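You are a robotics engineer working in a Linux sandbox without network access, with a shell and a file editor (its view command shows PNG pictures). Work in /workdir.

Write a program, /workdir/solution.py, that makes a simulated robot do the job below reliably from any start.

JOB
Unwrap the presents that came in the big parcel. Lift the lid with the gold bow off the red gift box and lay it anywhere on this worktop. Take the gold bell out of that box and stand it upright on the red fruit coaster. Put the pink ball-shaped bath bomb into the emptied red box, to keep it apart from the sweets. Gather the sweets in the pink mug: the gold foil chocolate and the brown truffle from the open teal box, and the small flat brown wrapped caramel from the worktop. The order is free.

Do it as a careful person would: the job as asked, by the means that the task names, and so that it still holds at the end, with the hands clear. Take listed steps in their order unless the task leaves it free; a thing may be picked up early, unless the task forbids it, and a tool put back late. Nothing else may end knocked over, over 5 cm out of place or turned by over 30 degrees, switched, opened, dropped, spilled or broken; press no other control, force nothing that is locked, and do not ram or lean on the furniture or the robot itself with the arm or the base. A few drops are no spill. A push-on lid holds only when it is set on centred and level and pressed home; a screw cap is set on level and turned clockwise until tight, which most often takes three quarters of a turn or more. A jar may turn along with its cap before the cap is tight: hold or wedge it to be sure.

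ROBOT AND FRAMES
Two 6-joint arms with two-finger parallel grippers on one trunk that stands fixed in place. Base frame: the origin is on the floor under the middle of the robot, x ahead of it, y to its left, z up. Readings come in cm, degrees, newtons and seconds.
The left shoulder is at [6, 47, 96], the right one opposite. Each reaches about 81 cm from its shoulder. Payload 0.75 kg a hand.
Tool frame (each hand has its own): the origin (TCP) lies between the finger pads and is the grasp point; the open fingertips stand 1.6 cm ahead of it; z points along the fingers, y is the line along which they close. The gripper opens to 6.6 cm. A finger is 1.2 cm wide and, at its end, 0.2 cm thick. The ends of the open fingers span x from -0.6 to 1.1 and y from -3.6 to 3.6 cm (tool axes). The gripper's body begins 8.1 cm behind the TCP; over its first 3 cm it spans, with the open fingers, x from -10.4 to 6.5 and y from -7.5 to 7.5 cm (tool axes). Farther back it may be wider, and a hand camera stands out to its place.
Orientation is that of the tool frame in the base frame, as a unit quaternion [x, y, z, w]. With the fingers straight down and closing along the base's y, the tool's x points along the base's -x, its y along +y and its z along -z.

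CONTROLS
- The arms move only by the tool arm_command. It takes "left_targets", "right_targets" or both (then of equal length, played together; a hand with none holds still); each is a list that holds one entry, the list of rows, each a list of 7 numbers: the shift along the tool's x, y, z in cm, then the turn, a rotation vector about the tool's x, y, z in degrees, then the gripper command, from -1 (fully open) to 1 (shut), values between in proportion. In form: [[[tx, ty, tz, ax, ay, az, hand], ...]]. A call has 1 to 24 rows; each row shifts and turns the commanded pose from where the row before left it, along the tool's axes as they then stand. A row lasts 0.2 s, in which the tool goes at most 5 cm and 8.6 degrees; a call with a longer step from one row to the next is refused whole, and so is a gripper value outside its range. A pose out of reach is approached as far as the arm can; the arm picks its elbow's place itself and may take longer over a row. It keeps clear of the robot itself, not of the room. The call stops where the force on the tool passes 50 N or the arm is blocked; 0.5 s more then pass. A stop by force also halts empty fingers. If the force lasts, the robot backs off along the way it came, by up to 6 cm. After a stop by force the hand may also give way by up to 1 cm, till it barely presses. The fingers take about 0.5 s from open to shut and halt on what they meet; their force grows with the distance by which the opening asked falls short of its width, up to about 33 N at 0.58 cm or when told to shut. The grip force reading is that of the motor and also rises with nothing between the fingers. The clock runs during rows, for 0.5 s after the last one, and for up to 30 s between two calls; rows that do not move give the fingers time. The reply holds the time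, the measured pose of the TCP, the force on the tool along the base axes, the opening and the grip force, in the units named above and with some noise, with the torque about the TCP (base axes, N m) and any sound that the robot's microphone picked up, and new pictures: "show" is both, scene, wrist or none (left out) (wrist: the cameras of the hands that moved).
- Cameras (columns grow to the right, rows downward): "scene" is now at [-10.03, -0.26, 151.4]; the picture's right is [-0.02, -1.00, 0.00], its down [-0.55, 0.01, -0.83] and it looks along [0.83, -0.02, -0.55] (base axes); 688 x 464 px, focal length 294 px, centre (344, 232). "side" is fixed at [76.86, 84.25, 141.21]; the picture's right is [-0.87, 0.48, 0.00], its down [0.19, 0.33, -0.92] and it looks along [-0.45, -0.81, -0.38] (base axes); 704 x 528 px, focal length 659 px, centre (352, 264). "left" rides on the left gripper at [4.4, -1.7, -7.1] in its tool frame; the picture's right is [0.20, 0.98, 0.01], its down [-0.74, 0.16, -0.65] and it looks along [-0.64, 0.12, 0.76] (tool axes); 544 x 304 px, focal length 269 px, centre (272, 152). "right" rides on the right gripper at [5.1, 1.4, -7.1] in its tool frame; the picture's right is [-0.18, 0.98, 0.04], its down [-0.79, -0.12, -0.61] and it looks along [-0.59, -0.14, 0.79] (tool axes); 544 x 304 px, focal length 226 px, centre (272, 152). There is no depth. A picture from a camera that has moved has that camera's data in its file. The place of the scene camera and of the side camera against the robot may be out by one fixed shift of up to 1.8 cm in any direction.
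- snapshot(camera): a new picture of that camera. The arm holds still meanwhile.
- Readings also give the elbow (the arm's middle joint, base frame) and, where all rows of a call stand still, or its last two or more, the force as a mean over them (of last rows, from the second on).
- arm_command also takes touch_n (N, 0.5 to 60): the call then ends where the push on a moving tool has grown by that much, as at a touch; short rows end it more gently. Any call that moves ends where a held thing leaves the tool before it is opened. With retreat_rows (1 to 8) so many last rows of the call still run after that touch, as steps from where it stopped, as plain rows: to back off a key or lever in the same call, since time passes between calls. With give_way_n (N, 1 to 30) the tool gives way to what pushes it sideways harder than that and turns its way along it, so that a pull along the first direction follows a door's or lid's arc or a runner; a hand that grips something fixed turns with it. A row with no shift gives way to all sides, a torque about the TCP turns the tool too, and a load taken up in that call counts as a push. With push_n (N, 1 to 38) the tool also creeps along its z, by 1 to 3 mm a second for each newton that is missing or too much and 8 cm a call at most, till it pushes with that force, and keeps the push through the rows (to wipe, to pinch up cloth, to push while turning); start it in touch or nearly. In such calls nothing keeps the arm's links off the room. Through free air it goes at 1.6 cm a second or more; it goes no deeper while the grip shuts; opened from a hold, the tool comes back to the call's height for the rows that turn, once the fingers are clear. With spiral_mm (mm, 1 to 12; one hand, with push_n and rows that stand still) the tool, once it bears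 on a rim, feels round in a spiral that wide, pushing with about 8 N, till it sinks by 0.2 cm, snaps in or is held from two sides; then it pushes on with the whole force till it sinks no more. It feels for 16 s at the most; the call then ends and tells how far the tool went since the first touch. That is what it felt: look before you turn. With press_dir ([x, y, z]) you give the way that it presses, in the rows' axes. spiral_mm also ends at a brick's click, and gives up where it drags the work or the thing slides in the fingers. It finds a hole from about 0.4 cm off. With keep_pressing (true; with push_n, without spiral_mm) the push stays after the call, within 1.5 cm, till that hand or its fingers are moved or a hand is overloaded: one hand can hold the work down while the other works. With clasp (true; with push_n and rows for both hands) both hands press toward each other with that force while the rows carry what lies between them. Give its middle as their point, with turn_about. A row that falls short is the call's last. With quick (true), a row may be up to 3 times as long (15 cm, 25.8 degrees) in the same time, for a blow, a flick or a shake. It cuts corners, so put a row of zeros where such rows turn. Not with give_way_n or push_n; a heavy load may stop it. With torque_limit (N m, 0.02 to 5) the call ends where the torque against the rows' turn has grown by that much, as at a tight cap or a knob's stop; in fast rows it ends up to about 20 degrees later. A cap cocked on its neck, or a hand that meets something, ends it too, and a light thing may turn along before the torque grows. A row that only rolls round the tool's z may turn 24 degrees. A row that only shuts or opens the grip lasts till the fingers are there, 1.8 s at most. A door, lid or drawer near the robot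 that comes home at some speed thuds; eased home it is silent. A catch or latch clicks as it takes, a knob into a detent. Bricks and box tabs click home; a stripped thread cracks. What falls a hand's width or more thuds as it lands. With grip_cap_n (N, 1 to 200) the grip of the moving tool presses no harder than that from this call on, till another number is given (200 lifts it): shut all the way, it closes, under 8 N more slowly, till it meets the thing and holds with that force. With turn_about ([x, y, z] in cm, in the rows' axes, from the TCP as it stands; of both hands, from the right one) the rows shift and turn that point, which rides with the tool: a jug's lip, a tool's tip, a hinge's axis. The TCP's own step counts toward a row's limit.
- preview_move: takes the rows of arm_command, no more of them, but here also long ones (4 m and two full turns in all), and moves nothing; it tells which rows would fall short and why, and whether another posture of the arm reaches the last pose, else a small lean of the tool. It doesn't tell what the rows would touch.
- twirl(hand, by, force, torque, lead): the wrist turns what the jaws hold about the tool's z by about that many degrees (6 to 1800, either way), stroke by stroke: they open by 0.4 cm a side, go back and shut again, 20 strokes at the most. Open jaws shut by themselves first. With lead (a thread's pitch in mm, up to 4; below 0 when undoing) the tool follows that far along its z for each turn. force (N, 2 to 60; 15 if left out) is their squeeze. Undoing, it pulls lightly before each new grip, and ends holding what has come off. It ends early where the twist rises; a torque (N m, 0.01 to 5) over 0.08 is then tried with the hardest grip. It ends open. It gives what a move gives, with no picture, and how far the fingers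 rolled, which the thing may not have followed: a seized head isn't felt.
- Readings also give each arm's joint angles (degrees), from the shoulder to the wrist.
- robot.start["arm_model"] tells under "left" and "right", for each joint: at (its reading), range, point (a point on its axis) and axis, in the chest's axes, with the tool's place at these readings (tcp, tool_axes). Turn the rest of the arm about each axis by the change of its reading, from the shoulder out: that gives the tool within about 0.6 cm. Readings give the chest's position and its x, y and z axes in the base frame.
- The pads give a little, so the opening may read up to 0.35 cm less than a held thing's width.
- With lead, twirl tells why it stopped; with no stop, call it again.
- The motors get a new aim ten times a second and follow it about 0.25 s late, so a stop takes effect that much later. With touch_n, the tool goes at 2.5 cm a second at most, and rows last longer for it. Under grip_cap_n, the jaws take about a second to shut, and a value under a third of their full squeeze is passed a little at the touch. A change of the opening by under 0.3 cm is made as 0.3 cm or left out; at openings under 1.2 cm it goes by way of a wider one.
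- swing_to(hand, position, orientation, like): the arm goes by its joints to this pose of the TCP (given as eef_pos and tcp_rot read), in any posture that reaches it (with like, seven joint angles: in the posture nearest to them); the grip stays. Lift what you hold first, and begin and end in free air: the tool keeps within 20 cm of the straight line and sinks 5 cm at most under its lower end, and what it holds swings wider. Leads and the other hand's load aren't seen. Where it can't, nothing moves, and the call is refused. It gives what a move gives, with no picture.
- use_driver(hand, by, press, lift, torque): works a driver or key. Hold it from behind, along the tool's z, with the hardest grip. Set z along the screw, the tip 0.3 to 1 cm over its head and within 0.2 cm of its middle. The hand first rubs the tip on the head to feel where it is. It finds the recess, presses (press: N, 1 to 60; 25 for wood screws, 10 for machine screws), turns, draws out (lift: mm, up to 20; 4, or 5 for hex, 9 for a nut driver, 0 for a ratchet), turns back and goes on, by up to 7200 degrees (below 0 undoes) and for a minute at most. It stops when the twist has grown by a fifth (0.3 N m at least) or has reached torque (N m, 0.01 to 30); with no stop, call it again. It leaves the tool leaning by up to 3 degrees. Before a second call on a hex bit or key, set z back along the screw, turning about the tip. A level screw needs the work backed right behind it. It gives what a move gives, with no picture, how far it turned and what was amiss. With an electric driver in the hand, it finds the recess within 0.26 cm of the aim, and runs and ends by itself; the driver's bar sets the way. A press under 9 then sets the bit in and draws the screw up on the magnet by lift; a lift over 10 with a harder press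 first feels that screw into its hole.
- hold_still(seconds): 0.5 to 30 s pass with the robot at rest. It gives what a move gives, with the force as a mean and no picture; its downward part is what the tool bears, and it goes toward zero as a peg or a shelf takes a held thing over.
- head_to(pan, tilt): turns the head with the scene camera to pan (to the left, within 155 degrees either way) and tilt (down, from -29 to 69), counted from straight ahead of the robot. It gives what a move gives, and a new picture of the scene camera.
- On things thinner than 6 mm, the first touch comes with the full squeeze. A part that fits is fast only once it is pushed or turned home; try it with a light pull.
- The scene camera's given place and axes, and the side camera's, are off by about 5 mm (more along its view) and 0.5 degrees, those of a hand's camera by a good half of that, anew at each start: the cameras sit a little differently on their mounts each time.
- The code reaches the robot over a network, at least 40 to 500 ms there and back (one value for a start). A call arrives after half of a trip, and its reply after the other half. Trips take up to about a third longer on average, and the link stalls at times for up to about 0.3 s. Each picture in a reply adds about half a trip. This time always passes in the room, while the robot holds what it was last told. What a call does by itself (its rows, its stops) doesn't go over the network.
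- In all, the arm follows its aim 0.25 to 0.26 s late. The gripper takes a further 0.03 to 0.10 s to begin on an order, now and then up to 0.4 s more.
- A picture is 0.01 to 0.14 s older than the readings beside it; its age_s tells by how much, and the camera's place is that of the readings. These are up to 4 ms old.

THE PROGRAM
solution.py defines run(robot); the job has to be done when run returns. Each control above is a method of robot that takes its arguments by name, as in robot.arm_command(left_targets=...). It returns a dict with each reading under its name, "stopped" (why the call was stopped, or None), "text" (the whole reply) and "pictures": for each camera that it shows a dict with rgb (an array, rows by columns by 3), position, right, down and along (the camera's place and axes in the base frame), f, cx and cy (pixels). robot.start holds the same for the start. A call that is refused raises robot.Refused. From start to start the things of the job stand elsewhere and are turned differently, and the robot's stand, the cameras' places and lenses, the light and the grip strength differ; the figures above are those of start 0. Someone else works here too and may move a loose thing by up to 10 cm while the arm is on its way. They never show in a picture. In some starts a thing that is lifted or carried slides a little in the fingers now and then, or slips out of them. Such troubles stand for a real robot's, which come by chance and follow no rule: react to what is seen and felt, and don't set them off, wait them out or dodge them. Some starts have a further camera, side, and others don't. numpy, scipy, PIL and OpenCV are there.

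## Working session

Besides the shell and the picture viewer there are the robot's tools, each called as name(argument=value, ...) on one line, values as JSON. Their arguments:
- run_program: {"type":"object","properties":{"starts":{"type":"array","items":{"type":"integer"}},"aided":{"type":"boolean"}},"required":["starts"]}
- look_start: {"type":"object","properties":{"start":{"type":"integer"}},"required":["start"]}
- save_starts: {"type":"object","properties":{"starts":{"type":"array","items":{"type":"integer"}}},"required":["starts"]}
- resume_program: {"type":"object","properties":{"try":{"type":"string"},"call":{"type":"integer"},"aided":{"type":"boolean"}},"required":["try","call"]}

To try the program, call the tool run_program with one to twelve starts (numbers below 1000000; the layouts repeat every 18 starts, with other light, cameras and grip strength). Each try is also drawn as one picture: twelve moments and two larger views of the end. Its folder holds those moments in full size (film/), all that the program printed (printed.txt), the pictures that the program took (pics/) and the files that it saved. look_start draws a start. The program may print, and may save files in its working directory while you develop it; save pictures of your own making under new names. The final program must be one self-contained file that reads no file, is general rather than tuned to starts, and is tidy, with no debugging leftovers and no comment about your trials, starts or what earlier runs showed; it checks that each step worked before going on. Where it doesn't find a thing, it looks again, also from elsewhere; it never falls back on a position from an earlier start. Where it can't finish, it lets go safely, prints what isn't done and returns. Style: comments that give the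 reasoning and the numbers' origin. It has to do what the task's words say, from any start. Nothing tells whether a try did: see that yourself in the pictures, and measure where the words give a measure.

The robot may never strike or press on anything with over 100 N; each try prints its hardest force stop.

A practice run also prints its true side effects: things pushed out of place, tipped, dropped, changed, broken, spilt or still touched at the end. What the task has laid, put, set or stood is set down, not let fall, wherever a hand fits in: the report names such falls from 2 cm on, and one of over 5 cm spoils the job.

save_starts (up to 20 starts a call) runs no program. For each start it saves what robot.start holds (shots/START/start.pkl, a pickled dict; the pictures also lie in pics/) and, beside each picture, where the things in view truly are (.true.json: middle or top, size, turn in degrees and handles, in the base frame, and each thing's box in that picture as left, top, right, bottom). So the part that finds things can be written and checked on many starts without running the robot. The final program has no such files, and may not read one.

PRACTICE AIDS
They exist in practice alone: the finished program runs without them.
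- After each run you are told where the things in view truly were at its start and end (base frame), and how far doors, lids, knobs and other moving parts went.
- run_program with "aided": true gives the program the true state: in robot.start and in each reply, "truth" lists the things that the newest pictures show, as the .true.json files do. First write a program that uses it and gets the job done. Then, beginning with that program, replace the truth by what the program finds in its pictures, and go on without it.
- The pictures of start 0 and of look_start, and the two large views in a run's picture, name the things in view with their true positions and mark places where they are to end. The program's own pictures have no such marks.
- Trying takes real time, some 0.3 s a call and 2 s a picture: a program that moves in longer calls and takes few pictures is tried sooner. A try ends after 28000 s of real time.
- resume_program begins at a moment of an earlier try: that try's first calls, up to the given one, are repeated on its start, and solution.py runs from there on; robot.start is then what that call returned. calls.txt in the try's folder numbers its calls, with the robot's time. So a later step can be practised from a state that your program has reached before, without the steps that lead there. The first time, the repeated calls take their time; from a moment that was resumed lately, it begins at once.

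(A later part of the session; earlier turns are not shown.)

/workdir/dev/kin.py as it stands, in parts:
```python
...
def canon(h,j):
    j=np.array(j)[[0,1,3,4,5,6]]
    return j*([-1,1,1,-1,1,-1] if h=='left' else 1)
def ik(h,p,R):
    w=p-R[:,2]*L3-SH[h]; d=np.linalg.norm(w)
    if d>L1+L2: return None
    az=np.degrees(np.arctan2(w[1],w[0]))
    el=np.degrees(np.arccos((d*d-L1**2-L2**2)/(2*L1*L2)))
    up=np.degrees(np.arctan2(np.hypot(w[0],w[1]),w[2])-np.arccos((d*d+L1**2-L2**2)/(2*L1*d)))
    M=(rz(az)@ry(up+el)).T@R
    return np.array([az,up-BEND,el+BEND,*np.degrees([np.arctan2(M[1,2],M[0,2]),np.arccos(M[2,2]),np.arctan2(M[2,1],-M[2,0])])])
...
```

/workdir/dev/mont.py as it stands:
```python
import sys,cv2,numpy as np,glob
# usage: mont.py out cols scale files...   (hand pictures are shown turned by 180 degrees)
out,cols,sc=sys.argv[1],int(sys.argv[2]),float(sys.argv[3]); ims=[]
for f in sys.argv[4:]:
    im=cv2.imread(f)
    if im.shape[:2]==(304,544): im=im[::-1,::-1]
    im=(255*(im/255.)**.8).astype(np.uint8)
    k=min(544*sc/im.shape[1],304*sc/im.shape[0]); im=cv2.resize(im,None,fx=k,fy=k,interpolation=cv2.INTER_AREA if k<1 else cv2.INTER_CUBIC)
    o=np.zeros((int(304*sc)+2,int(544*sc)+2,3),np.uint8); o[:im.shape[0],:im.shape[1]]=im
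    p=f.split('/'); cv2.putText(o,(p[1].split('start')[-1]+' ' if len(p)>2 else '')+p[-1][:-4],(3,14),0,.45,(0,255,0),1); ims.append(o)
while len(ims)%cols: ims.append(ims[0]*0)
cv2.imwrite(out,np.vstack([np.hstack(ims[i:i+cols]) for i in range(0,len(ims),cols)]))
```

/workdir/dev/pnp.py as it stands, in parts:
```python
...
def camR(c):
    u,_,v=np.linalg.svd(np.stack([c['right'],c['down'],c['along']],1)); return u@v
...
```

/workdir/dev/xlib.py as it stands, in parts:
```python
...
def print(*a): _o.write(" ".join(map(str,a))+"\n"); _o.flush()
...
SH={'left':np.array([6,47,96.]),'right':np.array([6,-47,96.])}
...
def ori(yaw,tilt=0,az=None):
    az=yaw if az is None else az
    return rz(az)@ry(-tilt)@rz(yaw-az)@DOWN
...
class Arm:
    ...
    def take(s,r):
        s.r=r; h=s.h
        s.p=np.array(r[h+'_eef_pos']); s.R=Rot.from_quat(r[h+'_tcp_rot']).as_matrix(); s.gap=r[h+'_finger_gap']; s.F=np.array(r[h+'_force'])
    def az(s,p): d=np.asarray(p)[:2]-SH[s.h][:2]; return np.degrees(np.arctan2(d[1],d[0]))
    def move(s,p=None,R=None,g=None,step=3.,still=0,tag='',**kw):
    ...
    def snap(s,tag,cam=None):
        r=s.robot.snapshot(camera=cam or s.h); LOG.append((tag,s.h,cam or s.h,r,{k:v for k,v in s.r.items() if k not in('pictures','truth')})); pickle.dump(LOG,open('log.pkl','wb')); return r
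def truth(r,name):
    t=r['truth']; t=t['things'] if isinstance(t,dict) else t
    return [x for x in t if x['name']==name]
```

run_program(starts=[9], aided=true)

```text
start 9: the program ran to its end; ended at 147 s after 121 calls; force stops 0; side effects: none; picture: runs/004_start9/film.png
truly, at the start (base frame, cm): box lid middle [41.4, 8.3, 99.9], turned -80.0 degrees; fruit coaster middle [61.4, 18.8, 90.5], turned -126.0 degrees; wrapped caramel middle [34.6, 55.9, 91.2], turned 178.0 degrees; mug middle [54.1, 33.2, 95.0], turned 2.0 degrees; foil chocolate middle [38.9, 29.5, 91.6], turned -77.0 degrees; chocolate truffle middle [40.0, 25.6, 91.8], turned -77.0 degrees; bath bomb middle [29.0, -30.4, 93.3], turned 84.0 degrees; gift box middle [41.4, 8.3, 95.1], turned -80.0 degrees; gift box middle [39.4, 27.5, 93.4], turned -77.0 degrees; wooden star middle [35.0, -62.4, 91.1], turned -91.0 degrees; big parcel middle [66.2, -42.2, 98.8], turned -91.0 degrees; teaspoon middle [35.2, -77.2, 90.7], turned -90.0 degrees; marker pen middle [57.8, 7.8, 91.2], turned -101.0 degrees; front packing tape middle [51.7, -12.0, 98.8], turned -91.0 degrees
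truly, at the end (base frame, cm): box lid middle [32.8, -11.2, 92.4], turned -73.0 degrees; bell ornament middle [41.2, 8.4, 94.8], turned -87.0 degrees; fruit coaster middle [61.4, 18.8, 90.5], turned -126.0 degrees; wrapped caramel middle [34.6, 55.9, 91.2], turned 178.0 degrees; mug middle [54.1, 33.2, 95.0], turned 2.0 degrees; chocolate truffle middle [40.0, 25.6, 91.8], turned -77.0 degrees; bath bomb middle [29.0, -30.4, 93.3], turned 84.0 degrees; gift box middle [41.3, 8.5, 95.1], turned -86.0 degrees; wooden star middle [35.0, -62.4, 91.1], turned -91.0 degrees; gift box middle [39.4, 27.5, 93.4], turned -77.0 degrees; big parcel middle [66.2, -42.2, 98.8], turned -91.0 degrees; teaspoon middle [35.2, -77.2, 90.7], turned -90.0 degrees; front packing tape middle [51.7, -12.0, 98.8], turned -91.0 degrees
truly, parts that move: top kitchen chest drawer slides from 0 (shut) to 585 (open) mm: 0 at the start, 0 to 0 on the way, 0 at the end
```

```bash
cd /workdir; cat > tmp/f.py <<'E'
import sys; sys.path.insert(0,'dev')
from kin import *
import pickle
np.set_printoptions(precision=1,suppress=True,linewidth=200)
M=pickle.load(open(f'runs/004_start9/moves.pkl','rb')); E=[]
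for h,tag,p,R,r in M:
    if tag[:2] not in('hy','ba'): break
    qj=canon(h,r[h+'_joint angles']); qc=ik(h,p,R)
    if tag=='base': print(qj)
    E.append(qc-qj)
E=np.array(E).reshape(4,21,6)
for e in E: print((e.T*10).round().astype(int))
E
python3 tmp/f.py; grep -v ' hy' runs/004_start9/out.txt | tail -n +5 | cut -c6-140; P=runs/004_start9/pics; python3 dev/mont.py tmp/a.png 3 1 $(ls $P/*_left.png | tail -n +2)
```

```text
[-33.5  -7.3  87.7  -0.  100.7 -13.6]
[-36.5  13.6  69.5  -1.9  67.3  43.8]
[-25.3  18.7  66.8  -6.   45.5   7.4]
[-32.6  -7.1  87.4  -0.3 100.4 -12.5]
[[  3   3   2  -2  -3  -4  -5  -5  -4  -4  -4  -5  -1  -2  -2   0  -1   1  -1  -1   1]
 [-10  12   8   3  -2  -7 -10 -11 -11 -13 -13 -11  -6  -1   4   9   8   8   8   7   6]
 [  1 -10  -7  -2   2   2   2   2   3   3   4   3  -2  -5  -4  -8  -6  -8  -6  -6  -5]
 [  0   3   5   1   0   3   1   1   1   1   0   2   2   6   6   4   4   3   4   4   3]
 [ -2   3   1   0   0  -3  -2  -1  -1   0  -1  -2   2   1   0   3   2   4   5   5   6]
 [  4   4   1  -3  -2  -2  -5  -4  -2  -5  -5  -4   0  -2  -2  -1  -2  -1   0   0   0]]
[[ -2   0   2  -3  -2  -2  -1  -2  -3  -3  -2  -2   1   3   1   1   2   0   0   0   0]
 [  4   4   5  -1  -5 -10 -15 -20 -20 -19 -19 -19 -14  -9  -4   1   2   0   1   1   4]
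 [ -5  -7  -5   4   9   7   7   5   5   6   5   4  -1  -3   1  -1  -3   2  -1   0  -4]
 [  1   3   5   2   0   0  -3  -1  -1   1   1  -1   3  -1   1   3   1   3   3   2   6]
 [ -3   1   2  -6  -8  -4  -5  -7  -5  -7  -6  -3   2  -1  -4  -1   1  -3  -2  -2   2]
 [ -2   2   2  -3  -1  -2   1   0  -4  -3  -2  -3   0   5   2   1   2  -1   0   0  -2]]
[[ -1  -1  -2  -5  -4  -2  -2  -3  -4  -4  -3  -4   1   2   1   2   0   2   0   0   0]
 [ -2   3   2  -3  -8 -13 -18 -22 -24 -24 -23 -24 -19 -14  -9  -4   1   4   2   2   0]
 [  3  -4  -1   3   7  11   7   9  11   7   6  11   6   1  -4  -6  -6  -6  -2  -2   3]
 [ 10   8   4   4   7   1   3   2   0   5   4   1   4   1   6   2   7   1   5   5   2]
 [ -9   0  -2  -8  -4  -8  -5  -6 -10  -5  -5  -9  -4   0   2   2   0   1  -1  -1  -4]
 [ -9  -2  -3  -4  -6  -1  -2  -3  -2  -3  -5  -3   0   3  -3   2  -2   0  -5  -5   0]]
[[ -6  -2  -1  -2  -2  -2  -1  -4  -3  -3  -4  -7  -7  -6  -3  -1  -1  -1  -2  -2   0]
 [-12   5   6   1  -4  -9 -14 -12 -13 -12 -12  -8  -3   2   5   5   4   4   6   6   7]
 [  4  -3  -3   1   6   5   4   2   4   4   3   0  -5  -6  -5  -5  -2  -3  -5  -5  -7]
 [  3   6   5   0   2   1   1   2   1   1   0  -1   4   6   5   4   3   2   5   5   4]
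 [  1   4   5  -1  -2  -1  -3   0  -2  -3  -1  -1   3   3   2   3   2   2   5   5   6]
 [ -7  -2  -2  -4  -3  -1   0  -2  -5  -4  -5  -5  -4  -3   0   0  -1  -1  -2  -2  -2]]
above cmd [ 41.04   9.89 111.96] err [ 0.1   0.32 -0.05] [0.44 0.26 0.52] F [-13.5  11.9  -8. ] gap 5.0 0.0 t 101.5 None
above cmd [ 41.04   9.89 104.96] err [ 0.34 -0.08 -0.58] [0.76 0.53 0.21] F [10.8 -7.7  4.9] gap 5.0 0.1 t 103.6 None
dn cmd [ 41.04   9.89 104.56] err [ 0.33 -0.1  -0.62] [0.75 0.58 0.36] F [10.1 -7.4  5.2] gap 5.0 0.1 t 104.7 None
dn cmd [ 41.04   9.89 104.16] err [ 0.31 -0.08 -0.69] [0.75 0.58 0.36] F [10.2 -7.5  5.6] gap 5.0 0.1 t 105.6 None
dn cmd [ 41.04   9.89 103.76] err [ 0.27 -0.04 -0.65] [0.75 0.58 0.36] F [10.6 -8.8  5.1] gap 5.0 0.0 t 106.5 None
dn cmd [ 41.04   9.89 103.36] err [ 0.26 -0.03 -0.5 ] [0.6  0.56 0.36] F [10.2 -6.8  5.3] gap 5.0 0.1 t 107.4 None
dn cmd [ 41.04   9.89 102.96] err [ 0.27 -0.07 -0.33] [0.61 0.36 0.25] F [ 8.5 -6.6  4.9] gap 5.0 0.0 t 108.3 None
dn cmd [ 41.04   9.89 102.56] err [ 0.29 -0.1  -0.12] [0.37 0.24 0.19] F [ 8.6 -6.4  7.8] gap 5.02 0.0 t 109.2 None
dn cmd [ 41.04   9.89 102.16] err [ 0.29 -0.11  0.16] [-0.05  0.01  0.41] F [12.8 -8.1 10.9] gap 5.0 0.0 t 110.0 None
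dn cmd [ 41.04   9.89 101.76] err [ 0.3  -0.11  0.55] [-0.27 -0.08  0.43] F [10.7 -6.9 13.1] gap 5.02 0.2 t 110.9 None
dn cmd [ 41.04   9.89 101.36] err [ 0.29 -0.11  0.94] [-0.86 -0.39  0.42] F [ 9.5 -5.4 15.3] gap 5.0 0.2 t 111.8 None
dn cmd [ 41.04   9.89 100.96] err [ 0.29 -0.11  1.33] [-1.1  -0.63  0.56] F [ 9.2 -5.8 18.9] gap 5.0 0.4 t 112.7 None
dn cmd [ 41.04   9.89 100.56] err [ 0.28 -0.09  1.73] [-1.56 -0.96  0.72] F [ 9.5 -4.4 19.6] gap 5.0 0.1 t 113.6 None
dn cmd [ 41.04   9.89 100.16] err [ 0.27 -0.1   2.13] [-1.89 -1.31  0.81] F [ 8.  -3.  21.8] gap 5.0 0.1 t 114.4 None
shut cmd [ 41.04   9.89 100.16] err [ 0.31 -0.18  2.14] [-2.35 -1.68  0.81] F [-5.7  5.9  8.9] gap 1.63 14.4 t 119.0 None
lift cmd [ 41.04   9.89 109.16] err [0.07 0.01 0.08] [-0.21  0.07  0.06] F [-15.   12.1  -9.2] gap 1.56 14.1 t 123.5 None
over cmd [ 32.    -9.7  108.46] err [ 0.21  0.37 -0.08] [ 0.17 -0.27 -0.19] F [-11.   23.8 -11.7] gap 1.56 13.5 t 126.6 None
low cmd [32.   -9.7  95.46] err [ 0.31 -0.08  0.27] [-0.28 -0.5   0.25] F [ 1.9 -3.2  6.2] gap 1.56 13.3 t 128.3 None
touch cmd [32.   -9.7  91.46] err [0.4  0.07 3.43] [-0.21 -0.18  0.77] F [-6.3 15.  -4. ] gap 1.56 14.1 t 130.4 stopped in row 7 (left 
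 cmd [32.4  -9.63 94.89] err [0.07 0.07 0.05] [ 0.27 -0.04 -0.06] F [-4.7 10.2 -3.4] gap 4.96 0.1 t 132.6 None
 cmd [ 29.4   -4.63 110.89] err [-0.06 -0.93 -1.8 ] [ 2.43  0.86 -0.77] F [ 2.  -0.4 -7.8] gap 4.96 0.0 t 134.5 None
 cmd [ 29.4   -4.63 110.89] err [-0.08 -0.85 -1.49] [ 2.43  0.86 -0.77] F [ 1.3  1.4 -8.1] gap 6.55 0.0 t 135.6 None
bell cmd [ 38.4  11.3 107. ] err [-0.1  -0.44  0.91] [-0.01  0.26 -0.97] F [-18.2  17.9 -13. ] gap 6.55 0.0 t 138.0 None
bell cmd [ 38.4  11.3 108. ] err [ 0.2  -0.7  -0.63] [ 1.74  1.5  -0.93] F [ 14.6 -18.2   8.2] gap 6.55 0.0 t 139.9 None
bell cmd [ 37.4  12.3 106. ] err [ 0.23 -0.47 -0.34] [ 1.43  1.27 -0.6 ] F [ 13.1 -11.8   5.4] gap 6.55 0.0 t 141.9 None
bell cmd [ 39.4  10.3 103. ] err [-0.12 -0.05  0.82] [ 0.56  0.46 -0.63] F [-10.7  10.8  -3.3] gap 6.55 0.1 t 143.7 None
me': 'bell ornament', 'centre': [41.2, 8.4, 94.8], 'size': [6.2, 6.2, 8.3], 'yaw': -87.0, 'tilt': 0, 'foot_top_z': [90.7, 99.0]}]
 cmd [ 28.  30. 122.] err [ 0.72 -0.59  0.05] [ 0.61  1.08 -1.15] F [ 1.4 -2.5 -7.6] gap 6.55 0.0 t 146.6 None
```

View /workdir/tmp/a.png

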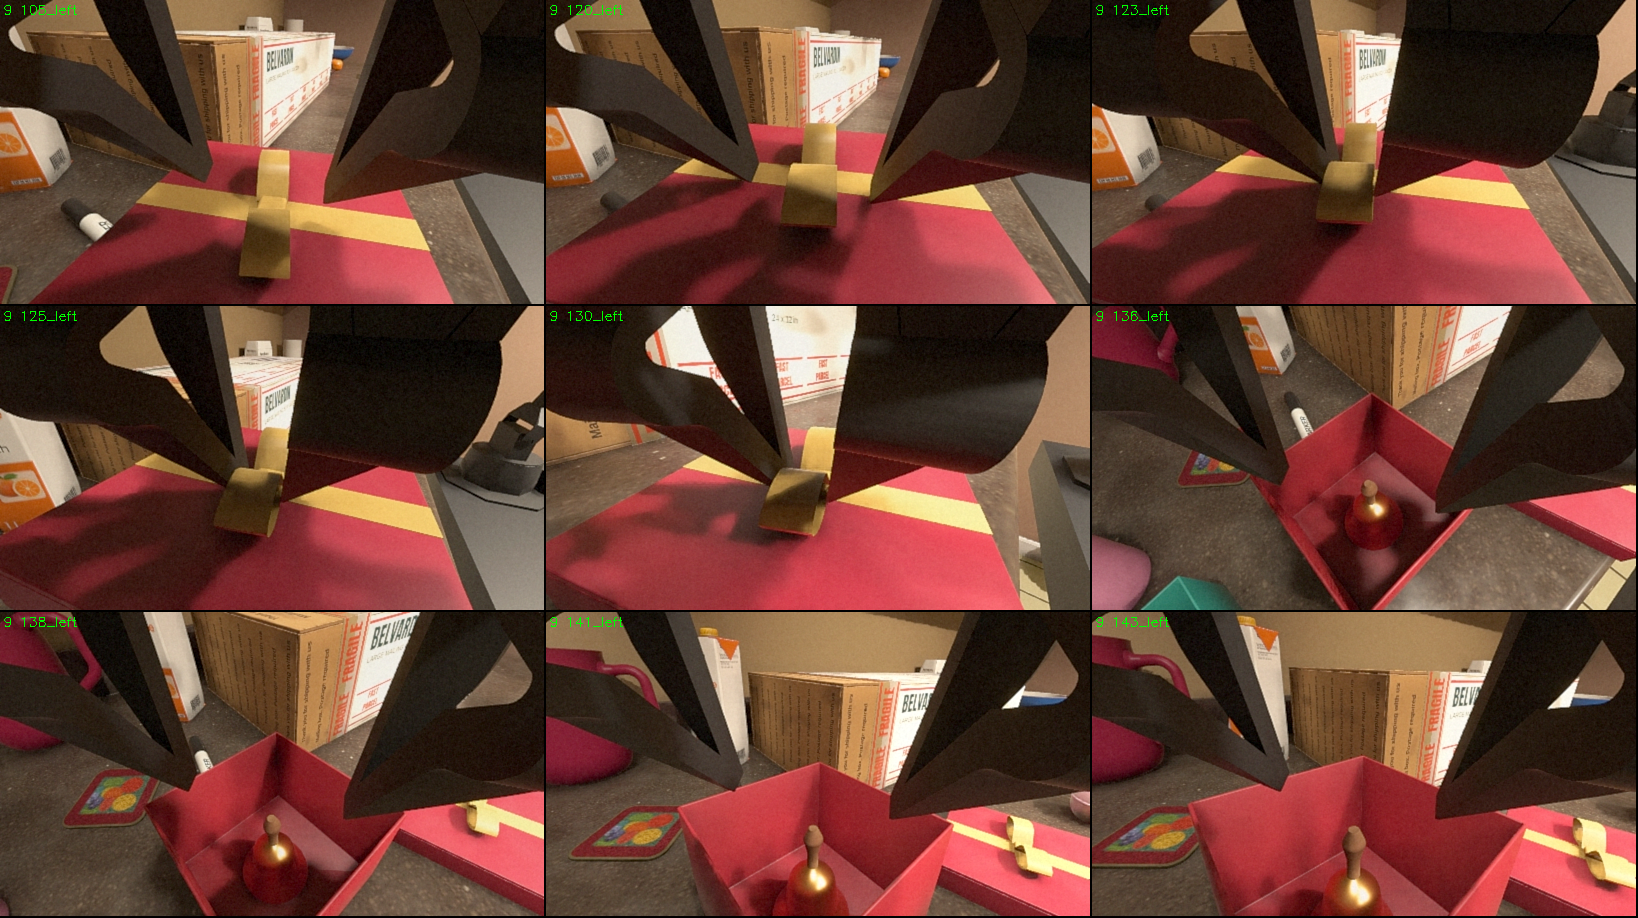

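```bash
cd /workdir
cat > dev/e4.py <<'E'
def run(robot):
    L,Rr=Arm(robot,'left'),Arm(robot,'right'); S=robot.start
    c=S['pictures']['side']; d=c['along'].copy(); d[2]=0; d/=np.linalg.norm(d)
    for dist in range(45,100,3):
        p=c['position']+dist*d; p[2]=122
        if np.linalg.norm(p+[0,0,20]-SH['left'])<59: break
    a=np.degrees(np.arctan2(d[1],d[0]))+90
    L.move(L.cp+[0,5,2])
    for yaw in (a,a+90):
        L.move(p,ori(yaw),still=2); L.snap('geo','side')
    L.move(g=-.1,still=2); L.snap('geo','side')
    L.move(p,ori(a),still=2,g=-1)
    lid=truth(S,'box lid')[0]; k=np.array(lid['centre'])
    L.move(k+[-1,1,6],ori(L.az(k),5))
    for g in(-1,0,1): L.move(g=g,still=4); L.snap('fing')
    L.move(k+[-8,15,16],ori(L.az(k),5),g=-1)
    Rr.move([44,-42,107],ori(0,35))
    for g in(-1,0,1): Rr.move(g=g,still=4); Rr.snap('fing')
E
cat dev/kin.py dev/xlib.py dev/e4.py > solution.py
```

```text
(no output)
```

run_program(starts=[16,9], aided=true)

```text
start 16: the program ran to its end; ended at 36 s after 24 calls; force stops 0; side effects: none; picture: runs/005_start16/film.png
truly, at the start (base frame, cm): box lid middle [38.8, 3.6, 101.1], turned -105.0 degrees; fruit coaster middle [52.9, 16.0, 91.7], turned -71.0 degrees; wrapped caramel middle [36.9, 44.9, 92.4], turned 140.0 degrees; mug middle [54.7, 30.5, 96.2], turned -112.0 degrees; foil chocolate middle [37.8, 22.7, 92.8], turned -98.0 degrees; chocolate truffle middle [37.5, 18.8, 93.0], turned -98.0 degrees; bath bomb middle [45.2, -28.7, 94.1], turned -118.0 degrees; gift box middle [38.8, 3.6, 96.3], turned -105.0 degrees; gift box middle [37.6, 20.7, 94.6], turned -98.0 degrees; wooden star middle [35.5, -67.7, 92.3], turned -90.0 degrees; big parcel middle [65.7, -47.0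, 100.0], turned -90.0 degrees; front packing tape middle [50.8, -17.0, 100.0], turned -90.0 degrees; marker pen middle [56.7, 2.8, 92.4], turned -100.0 degrees
truly, at the end (base frame, cm): box lid middle [38.8, 3.6, 101.1], turned -105.0 degrees; fruit coaster middle [52.9, 16.0, 91.7], turned -71.0 degrees; wrapped caramel middle [36.9, 44.9, 92.4], turned 140.0 degrees; mug middle [54.7, 30.5, 96.2], turned -112.0 degrees; foil chocolate middle [37.8, 22.7, 92.8], turned -98.0 degrees; chocolate truffle middle [37.5, 18.8, 93.0], turned -98.0 degrees; bath bomb middle [45.2, -28.7, 94.1], turned -118.0 degrees; gift box middle [38.8, 3.6, 96.3], turned -105.0 degrees; gift box middle [37.6, 20.7, 94.6], turned -98.0 degrees; big parcel middle [65.7, -47.0, 100.0], turned -90.0 degrees; front packing tape middle [50.8, -17.0, 100.0], turned -90.0 degrees; wooden star middle [35.5, -67.7, 92.3], turned -90.0 degrees; top packing tape middle [65.8, -17.0, 108.5], turned -90.0 degrees; brown parcel end middle [65.8, -14.3, 100.0], turned -90.0 degrees; marker pen middle [56.7, 2.8, 92.4], turned -100.0 degrees; lid middle [68.5, 26.4, 103.5], turned -4.0 degrees
truly, parts that move: top kitchen chest drawer slides from 0 (shut) to 585 (open) mm: 0 at the start, 0 to 0 on the way, 0 at the end

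start 9: the program ran to its end; ended at 34 s after 23 calls; force stops 0; side effects: none; picture: runs/005_start9/film.png
truly, at the start (base frame, cm): box lid middle [41.4, 8.3, 99.9], turned -80.0 degrees; fruit coaster middle [61.4, 18.8, 90.5], turned -126.0 degrees; wrapped caramel middle [34.6, 55.9, 91.2], turned 178.0 degrees; mug middle [54.1, 33.2, 95.0], turned 2.0 degrees; foil chocolate middle [38.9, 29.5, 91.6], turned -77.0 degrees; chocolate truffle middle [40.0, 25.6, 91.8], turned -77.0 degrees; bath bomb middle [29.0, -30.4, 93.3], turned 84.0 degrees; gift box middle [41.4, 8.3, 95.1], turned -80.0 degrees; gift box middle [39.4, 27.5, 93.4], turned -77.0 degrees; wooden star middle [35.0, -62.4, 91.1], turned -91.0 degrees; big parcel middle [66.2, -42.2, 98.8], turned -91.0 degrees; teaspoon middle [35.2, -77.2, 90.7], turned -90.0 degrees; marker pen middle [57.8, 7.8, 91.2], turned -101.0 degrees; front packing tape middle [51.7, -12.0, 98.8], turned -91.0 degrees
truly, at the end (base frame, cm): box lid middle [41.4, 8.3, 99.9], turned -80.0 degrees; fruit coaster middle [61.4, 18.8, 90.5], turned -126.0 degrees; wrapped caramel middle [34.6, 55.9, 91.2], turned 178.0 degrees; mug middle [54.1, 33.2, 95.0], turned 2.0 degrees; chocolate truffle middle [40.0, 25.6, 91.8], turned -77.0 degrees; bath bomb middle [29.0, -30.4, 93.3], turned 84.0 degrees; gift box middle [41.4, 8.3, 95.1], turned -80.0 degrees; big parcel middle [66.2, -42.2, 98.8], turned -91.0 degrees; gift box middle [39.4, 27.5, 93.4], turned -77.0 degrees; wooden star middle [35.0, -62.4, 91.1], turned -91.0 degrees; front packing tape middle [51.7, -12.0, 98.8], turned -91.0 degrees; marker pen middle [57.8, 7.8, 91.2], turned -101.0 degrees; top packing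 tape middle [66.7, -12.2, 107.3], turned -91.0 degrees; marker cap middle [62.9, 6.7, 91.1], turned -101.0 degrees; brown parcel end middle [66.8, -9.5, 98.8], turned -91.0 degrees; teaspoon middle [35.2, -77.2, 90.7], turned -90.0 degrees
truly, parts that move: top kitchen chest drawer slides from 0 (shut) to 585 (open) mm: 0 at the start, 0 to 0 on the way, 0 at the end
```

```bash
cd /workdir; cat > tmp/h.py <<'E'
import sys; sys.path.insert(0,'dev')
from kin import *; from pnp import *
import pickle
L=pickle.load(open('runs/005_start9/log.pkl','rb')); ims=[]
for tag,h,cam,r,rd in L[:3]:
    c=r['pictures'][cam]; p=np.array(rd[h+'_eef_pos']); R=Rot.from_quat(rd[h+'_tcp_rot']).as_matrix()
    v=R.T@(p-c['position']); ax=0 if abs(v[1])>abs(v[0]) else 1; print(v,ax,rd['left_finger_gap'])
    k=24; a,b=np.meshgrid(np.arange(-13*k,13*k)/k,np.arange(-24*k,4*k)/k)
    P=p+a[...,None]*R[:,ax]+b[...,None]*R[:,2]; d=(P-c['position'])@camR(c); uv=(d[...,:2]/d[...,2:]*c['f']+[c['cx'],c['cy']]).astype(np.float32)
    im=cv2.remap(c['rgb'][...,::-1].copy(),uv[...,0],uv[...,1],cv2.INTER_CUBIC); im=(255*(im/255.)**.5).astype(np.uint8)
    for i in range(-12,13,2):
        cv2.putText(im,str(i),((i+13)*k-8,im.shape[0]-3),0,.4,(0,255,0),1)
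        for j in range(-24,4,2): cv2.circle(im,((i+13)*k,(j+24)*k),1 if i or j else 3,(0,255,0),-1)
    for j in range(-22,4,2): cv2.putText(im,str(j),(0,(j+24)*k+4),0,.4,(0,255,0),1)
    ims.append(im)
cv2.imwrite('tmp/a.png',np.hstack(ims))
E
python3 tmp/h.py; python3 dev/mont.py tmp/b.png 3 1.1 $(ls runs/005_start16/pics/*_left.png | tail -n +2) $(ls runs/005_start16/pics/*_right.png | tail -n +2)
```

```text
[  0.50513001 -54.00073256   7.8570877 ] 0 6.59
[53.77637958 -0.20220689  7.93290686] 1 6.59
[53.73114149 -0.11789096  7.85347922] 1 3.59
```

View /workdir/tmp/a.png

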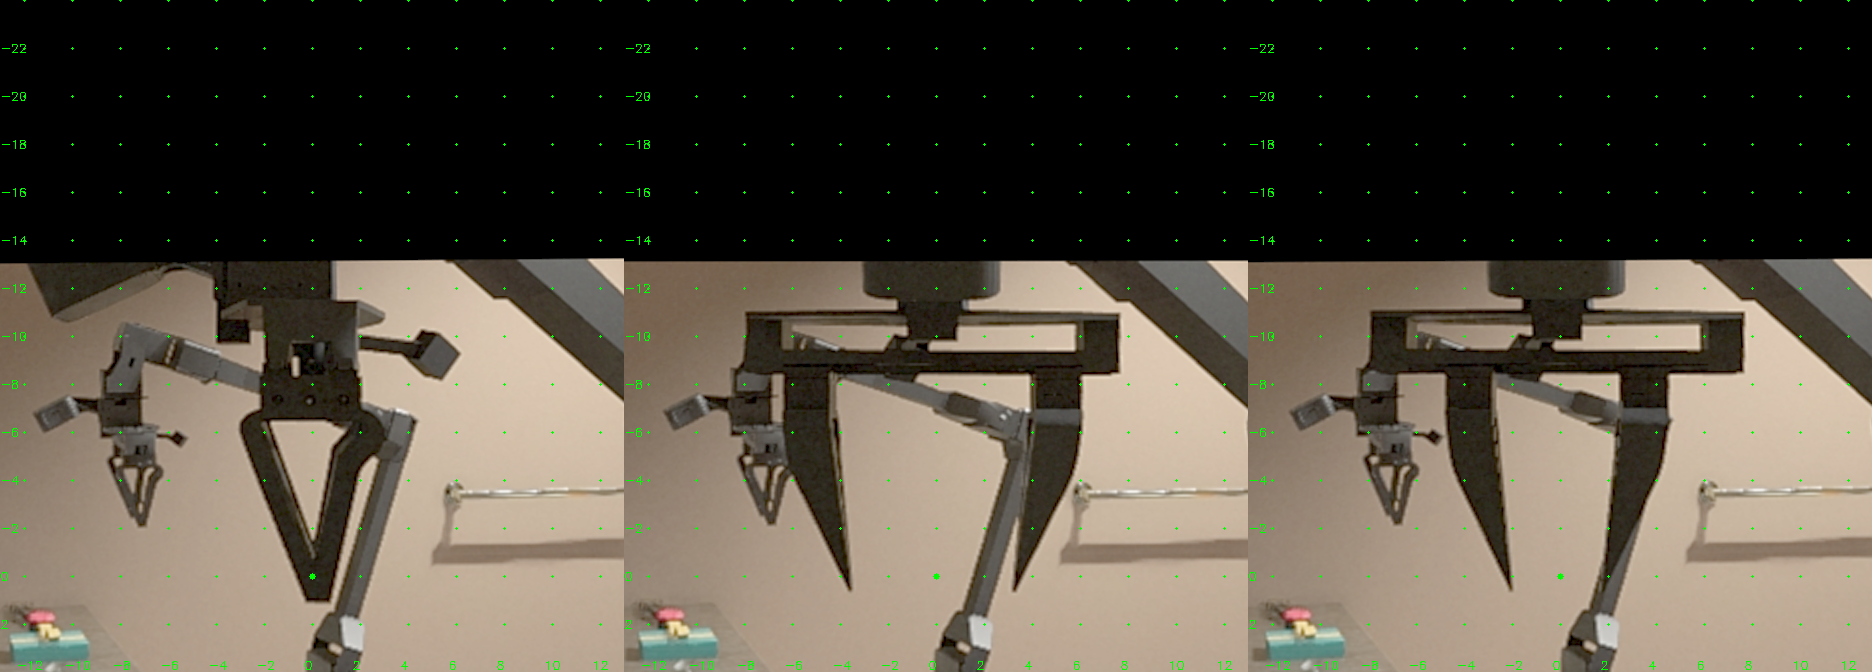

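View /workdir/tmp/b.png

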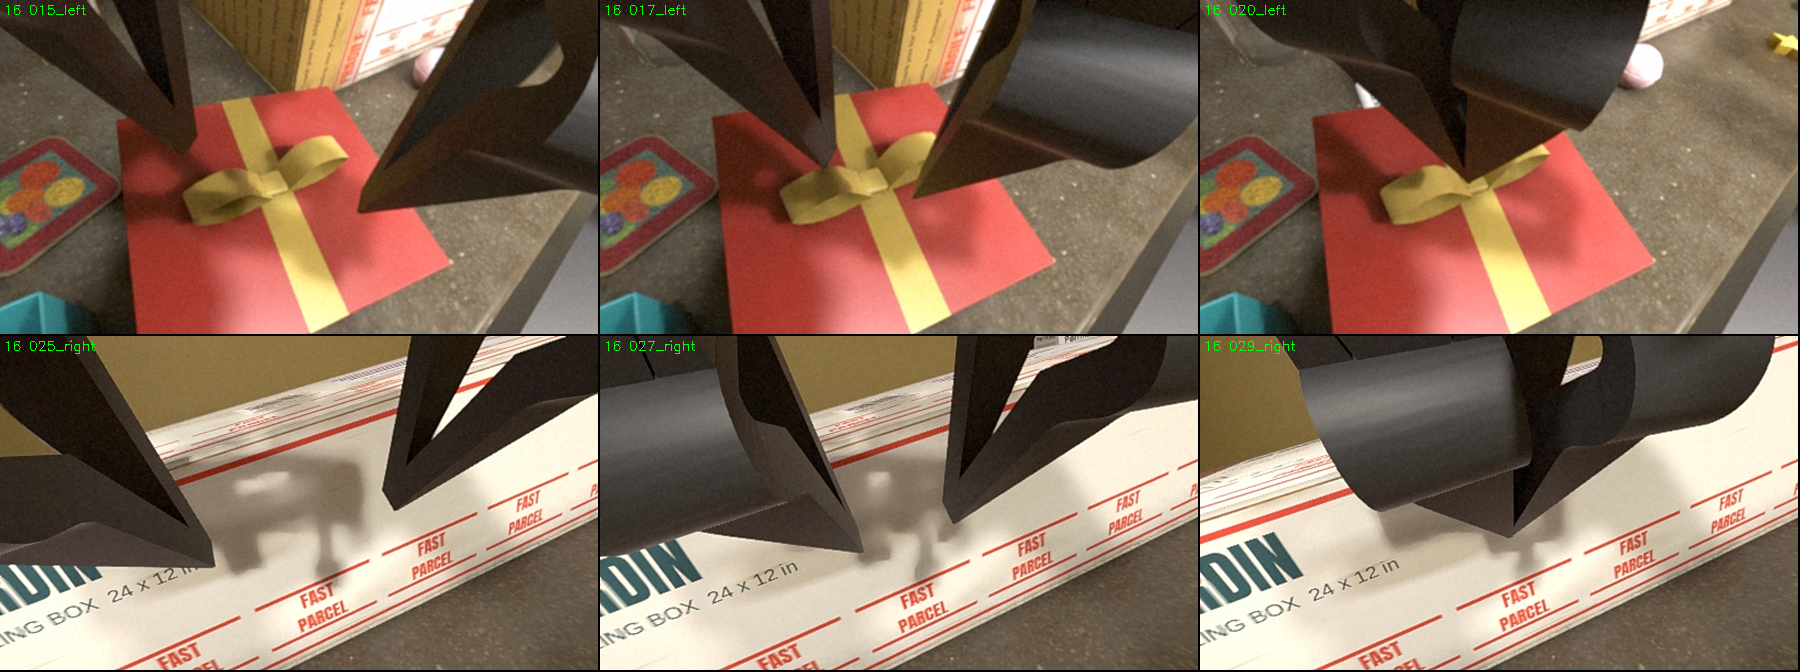

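save_starts(starts=[18,19,20,21,22,23,24,25,26,27,28,29,30,31,32,33,34,35,36,41])

```text
shots/18: start.pkl, pics/000_scene.true.json, pics/000_right.true.json, pics/000_left.true.json, pics/000_side.true.json
shots/19: start.pkl, pics/000_scene.true.json, pics/000_right.true.json, pics/000_left.true.json, pics/000_side.true.json
shots/20: start.pkl, pics/000_scene.true.json, pics/000_right.true.json, pics/000_left.true.json, pics/000_side.true.json
shots/21: start.pkl, pics/000_scene.true.json, pics/000_right.true.json, pics/000_left.true.json, pics/000_side.true.json
shots/22: start.pkl, 
shots/23: start.pkl, pics/000_scene.true.json, pics/000_right.true.json, pics/000_left.true.json, pics/000_side.true.json
shots/24: start.pkl, pics/000_scene.true.json, pics/000_right.true.json, pics/000_left.true.json, pics/000_side.true.json
shots/25: start.pkl, pics/000_scene.true.json, pics/000_right.true.json, pics/000_left.true.json, pics/000_side.true.json
shots/26: start.pkl, pics/000_scene.true.json, pics/000_right.true.json, pics/000_left.true.json, pics/000_side.true.json
shots/27: start.pkl, pics/000_scene.true.json, pics/000_right.true.json, pics/000_left.true.json, pics/000_side.true.json
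shots/28: start.pkl, 
shots/29: start.pkl, pics/000_scene.true.json, pics/000_right.true.json, pics/000_left.true.json, pics/000_side.true.json
shots/30: start.pkl, pics/000_scene.true.json, pics/000_right.true.json, pics/000_left.true.json, pics/000_side.true.json
shots/31: start.pkl, 
shots/32: start.pkl, pics/000_scene.true.json, pics/000_right.true.json, pics/000_left.true.json, pics/000_side.true.json
shots/33: start.pkl, pics/000_scene.true.json, pics/000_right.true.json, pics/000_left.true.json, pics/000_side.true.json
shots/34: start.pkl, pics/000_scene.true.json, pics/000_right.true.json, pics/000_left.true.json, pics/000_side.true.json
shots/35: start.pkl, pics/000_scene.true.json, pics/000_right.true.json, pics/000_left.true.json, pics/000_side.true.json
shots/36: start.pkl, pics/000_scene.true.json, pics/000_right.true.json, pics/000_left.true.json, pics/000_side.true.json
shots/41: start.pkl, pics/000_scene.true.json, pics/000_right.true.json, pics/000_left.true.json, pics/000_side.true.json
```

```bash
cd /workdir; cat > tmp/m4.py <<'E'
import json,pickle,numpy as np
for s in (0,18,36,5,23,41,15,33,12,30):
    t=json.load(open(f'shots/{s}/pics/000_scene.true.json'))
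    print(s,'; '.join(f"{o['name'].split()[-1][:4]} {o['centre'][0]:.0f},{o['centre'][1]:.0f},{o['yaw']:.0f}"+(str(o['size']) if o['name'] in('bath bomb','wrapped caramel') else '') for o in sorted(t['things'],key=lambda o:o['name']) if 'tape' not in o['name']))
E
python3 tmp/m4.py
```

```text
0 bomb 44,-38,148[6.6, 6.7, 6.0]; lid 46,-4,-82; truf 44,11,-76; choc 43,15,-76; coas 62,4,60; box 46,-4,-82; box 44,13,-76; mug 55,24,-103; mug 61,39,-110; cara 44,36,161[4.2, 9.4, 1.9]
18 bomb 44,-38,148[6.6, 6.7, 6.0]; lid 46,-4,-82; truf 44,11,-76; choc 43,15,-76; coas 62,4,60; box 46,-4,-82; box 44,13,-76; mug 55,24,-103; mug 61,39,-110; cara 44,36,161[4.2, 9.4, 1.9]
36 suga 37,-62,-180; bomb 44,-38,148[6.6, 6.7, 6.0]; lid 46,-4,-82; truf 44,11,-76; coas 62,4,60; box 46,-4,-82; box 44,13,-76; mug 55,24,-103; mug 61,39,-110; star 42,-76,-90; cara 44,36,161[4.2, 9.4, 1.9]
5 bomb 37,-66,-100[6.5, 6.6, 5.5]; lid 44,-22,-96; truf 45,-5,-79; choc 44,-1,-79; coas 67,-6,-17; box 44,-22,-96; box 45,-3,-79; pen 61,-24,-107; mug 54,6,176; cara 52,19,-180[4.2, 9.4, 1.9]
23 bomb 37,-66,-100[6.5, 6.6, 5.5]; lid 44,-22,-96; truf 45,-5,-79; coas 67,-6,-17; box 44,-22,-96; box 45,-3,-79; pen 61,-24,-107; mug 54,6,176; cara 52,19,-180[4.2, 9.4, 1.9]
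41 bomb 37,-66,-100[6.5, 6.6, 5.5]; lid 44,-22,-96; truf 45,-5,-79; choc 44,-1,-79; coas 67,-6,-17; box 44,-22,-96; box 45,-3,-79; pen 61,-24,-107; mug 54,6,176; cara 52,19,-180[4.2, 9.4, 1.9]
15 bomb 45,-36,-137[6.0, 6.1, 5.5]; lid 52,5,-85; truf 52,21,-95; choc 52,25,-95; coas 65,19,-99; box 52,5,-85; box 52,23,-95; mug 69,32,-77; star 43,-65,-94; cara 50,39,91[4.2, 9.4, 1.9]
33 bomb 45,-36,-137[6.0, 6.1, 5.5]; lid 52,5,-85; truf 52,21,-95; choc 52,25,-95; coas 65,19,-99; box 52,5,-85; box 52,23,-95; mug 69,32,-77; star 43,-65,-94; cara 50,39,91[4.2, 9.4, 1.9]
12 bomb 36,-24,-92[5.7, 5.8, 5.8]; lid 50,18,-86; lid 39,-84,-94; truf 49,34,-97; choc 49,38,-97; coas 64,29,-81; box 50,18,-86; box 49,36,-97; mug 64,40,-26; teas 40,-66,-93; star 41,-52,-94; cara 57,57,-137[4.2, 9.4, 1.9]
30 bomb 36,-24,-92[5.7, 5.8, 5.8]; lid 50,18,-86; lid 39,-84,-94; truf 49,34,-97; choc 49,38,-97; coas 64,29,-81; box 50,18,-86; box 49,36,-97; mug 64,40,-26; teas 40,-66,-93; star 41,-52,-94; cara 57,57,-137[4.2, 9.4, 1.9]
```

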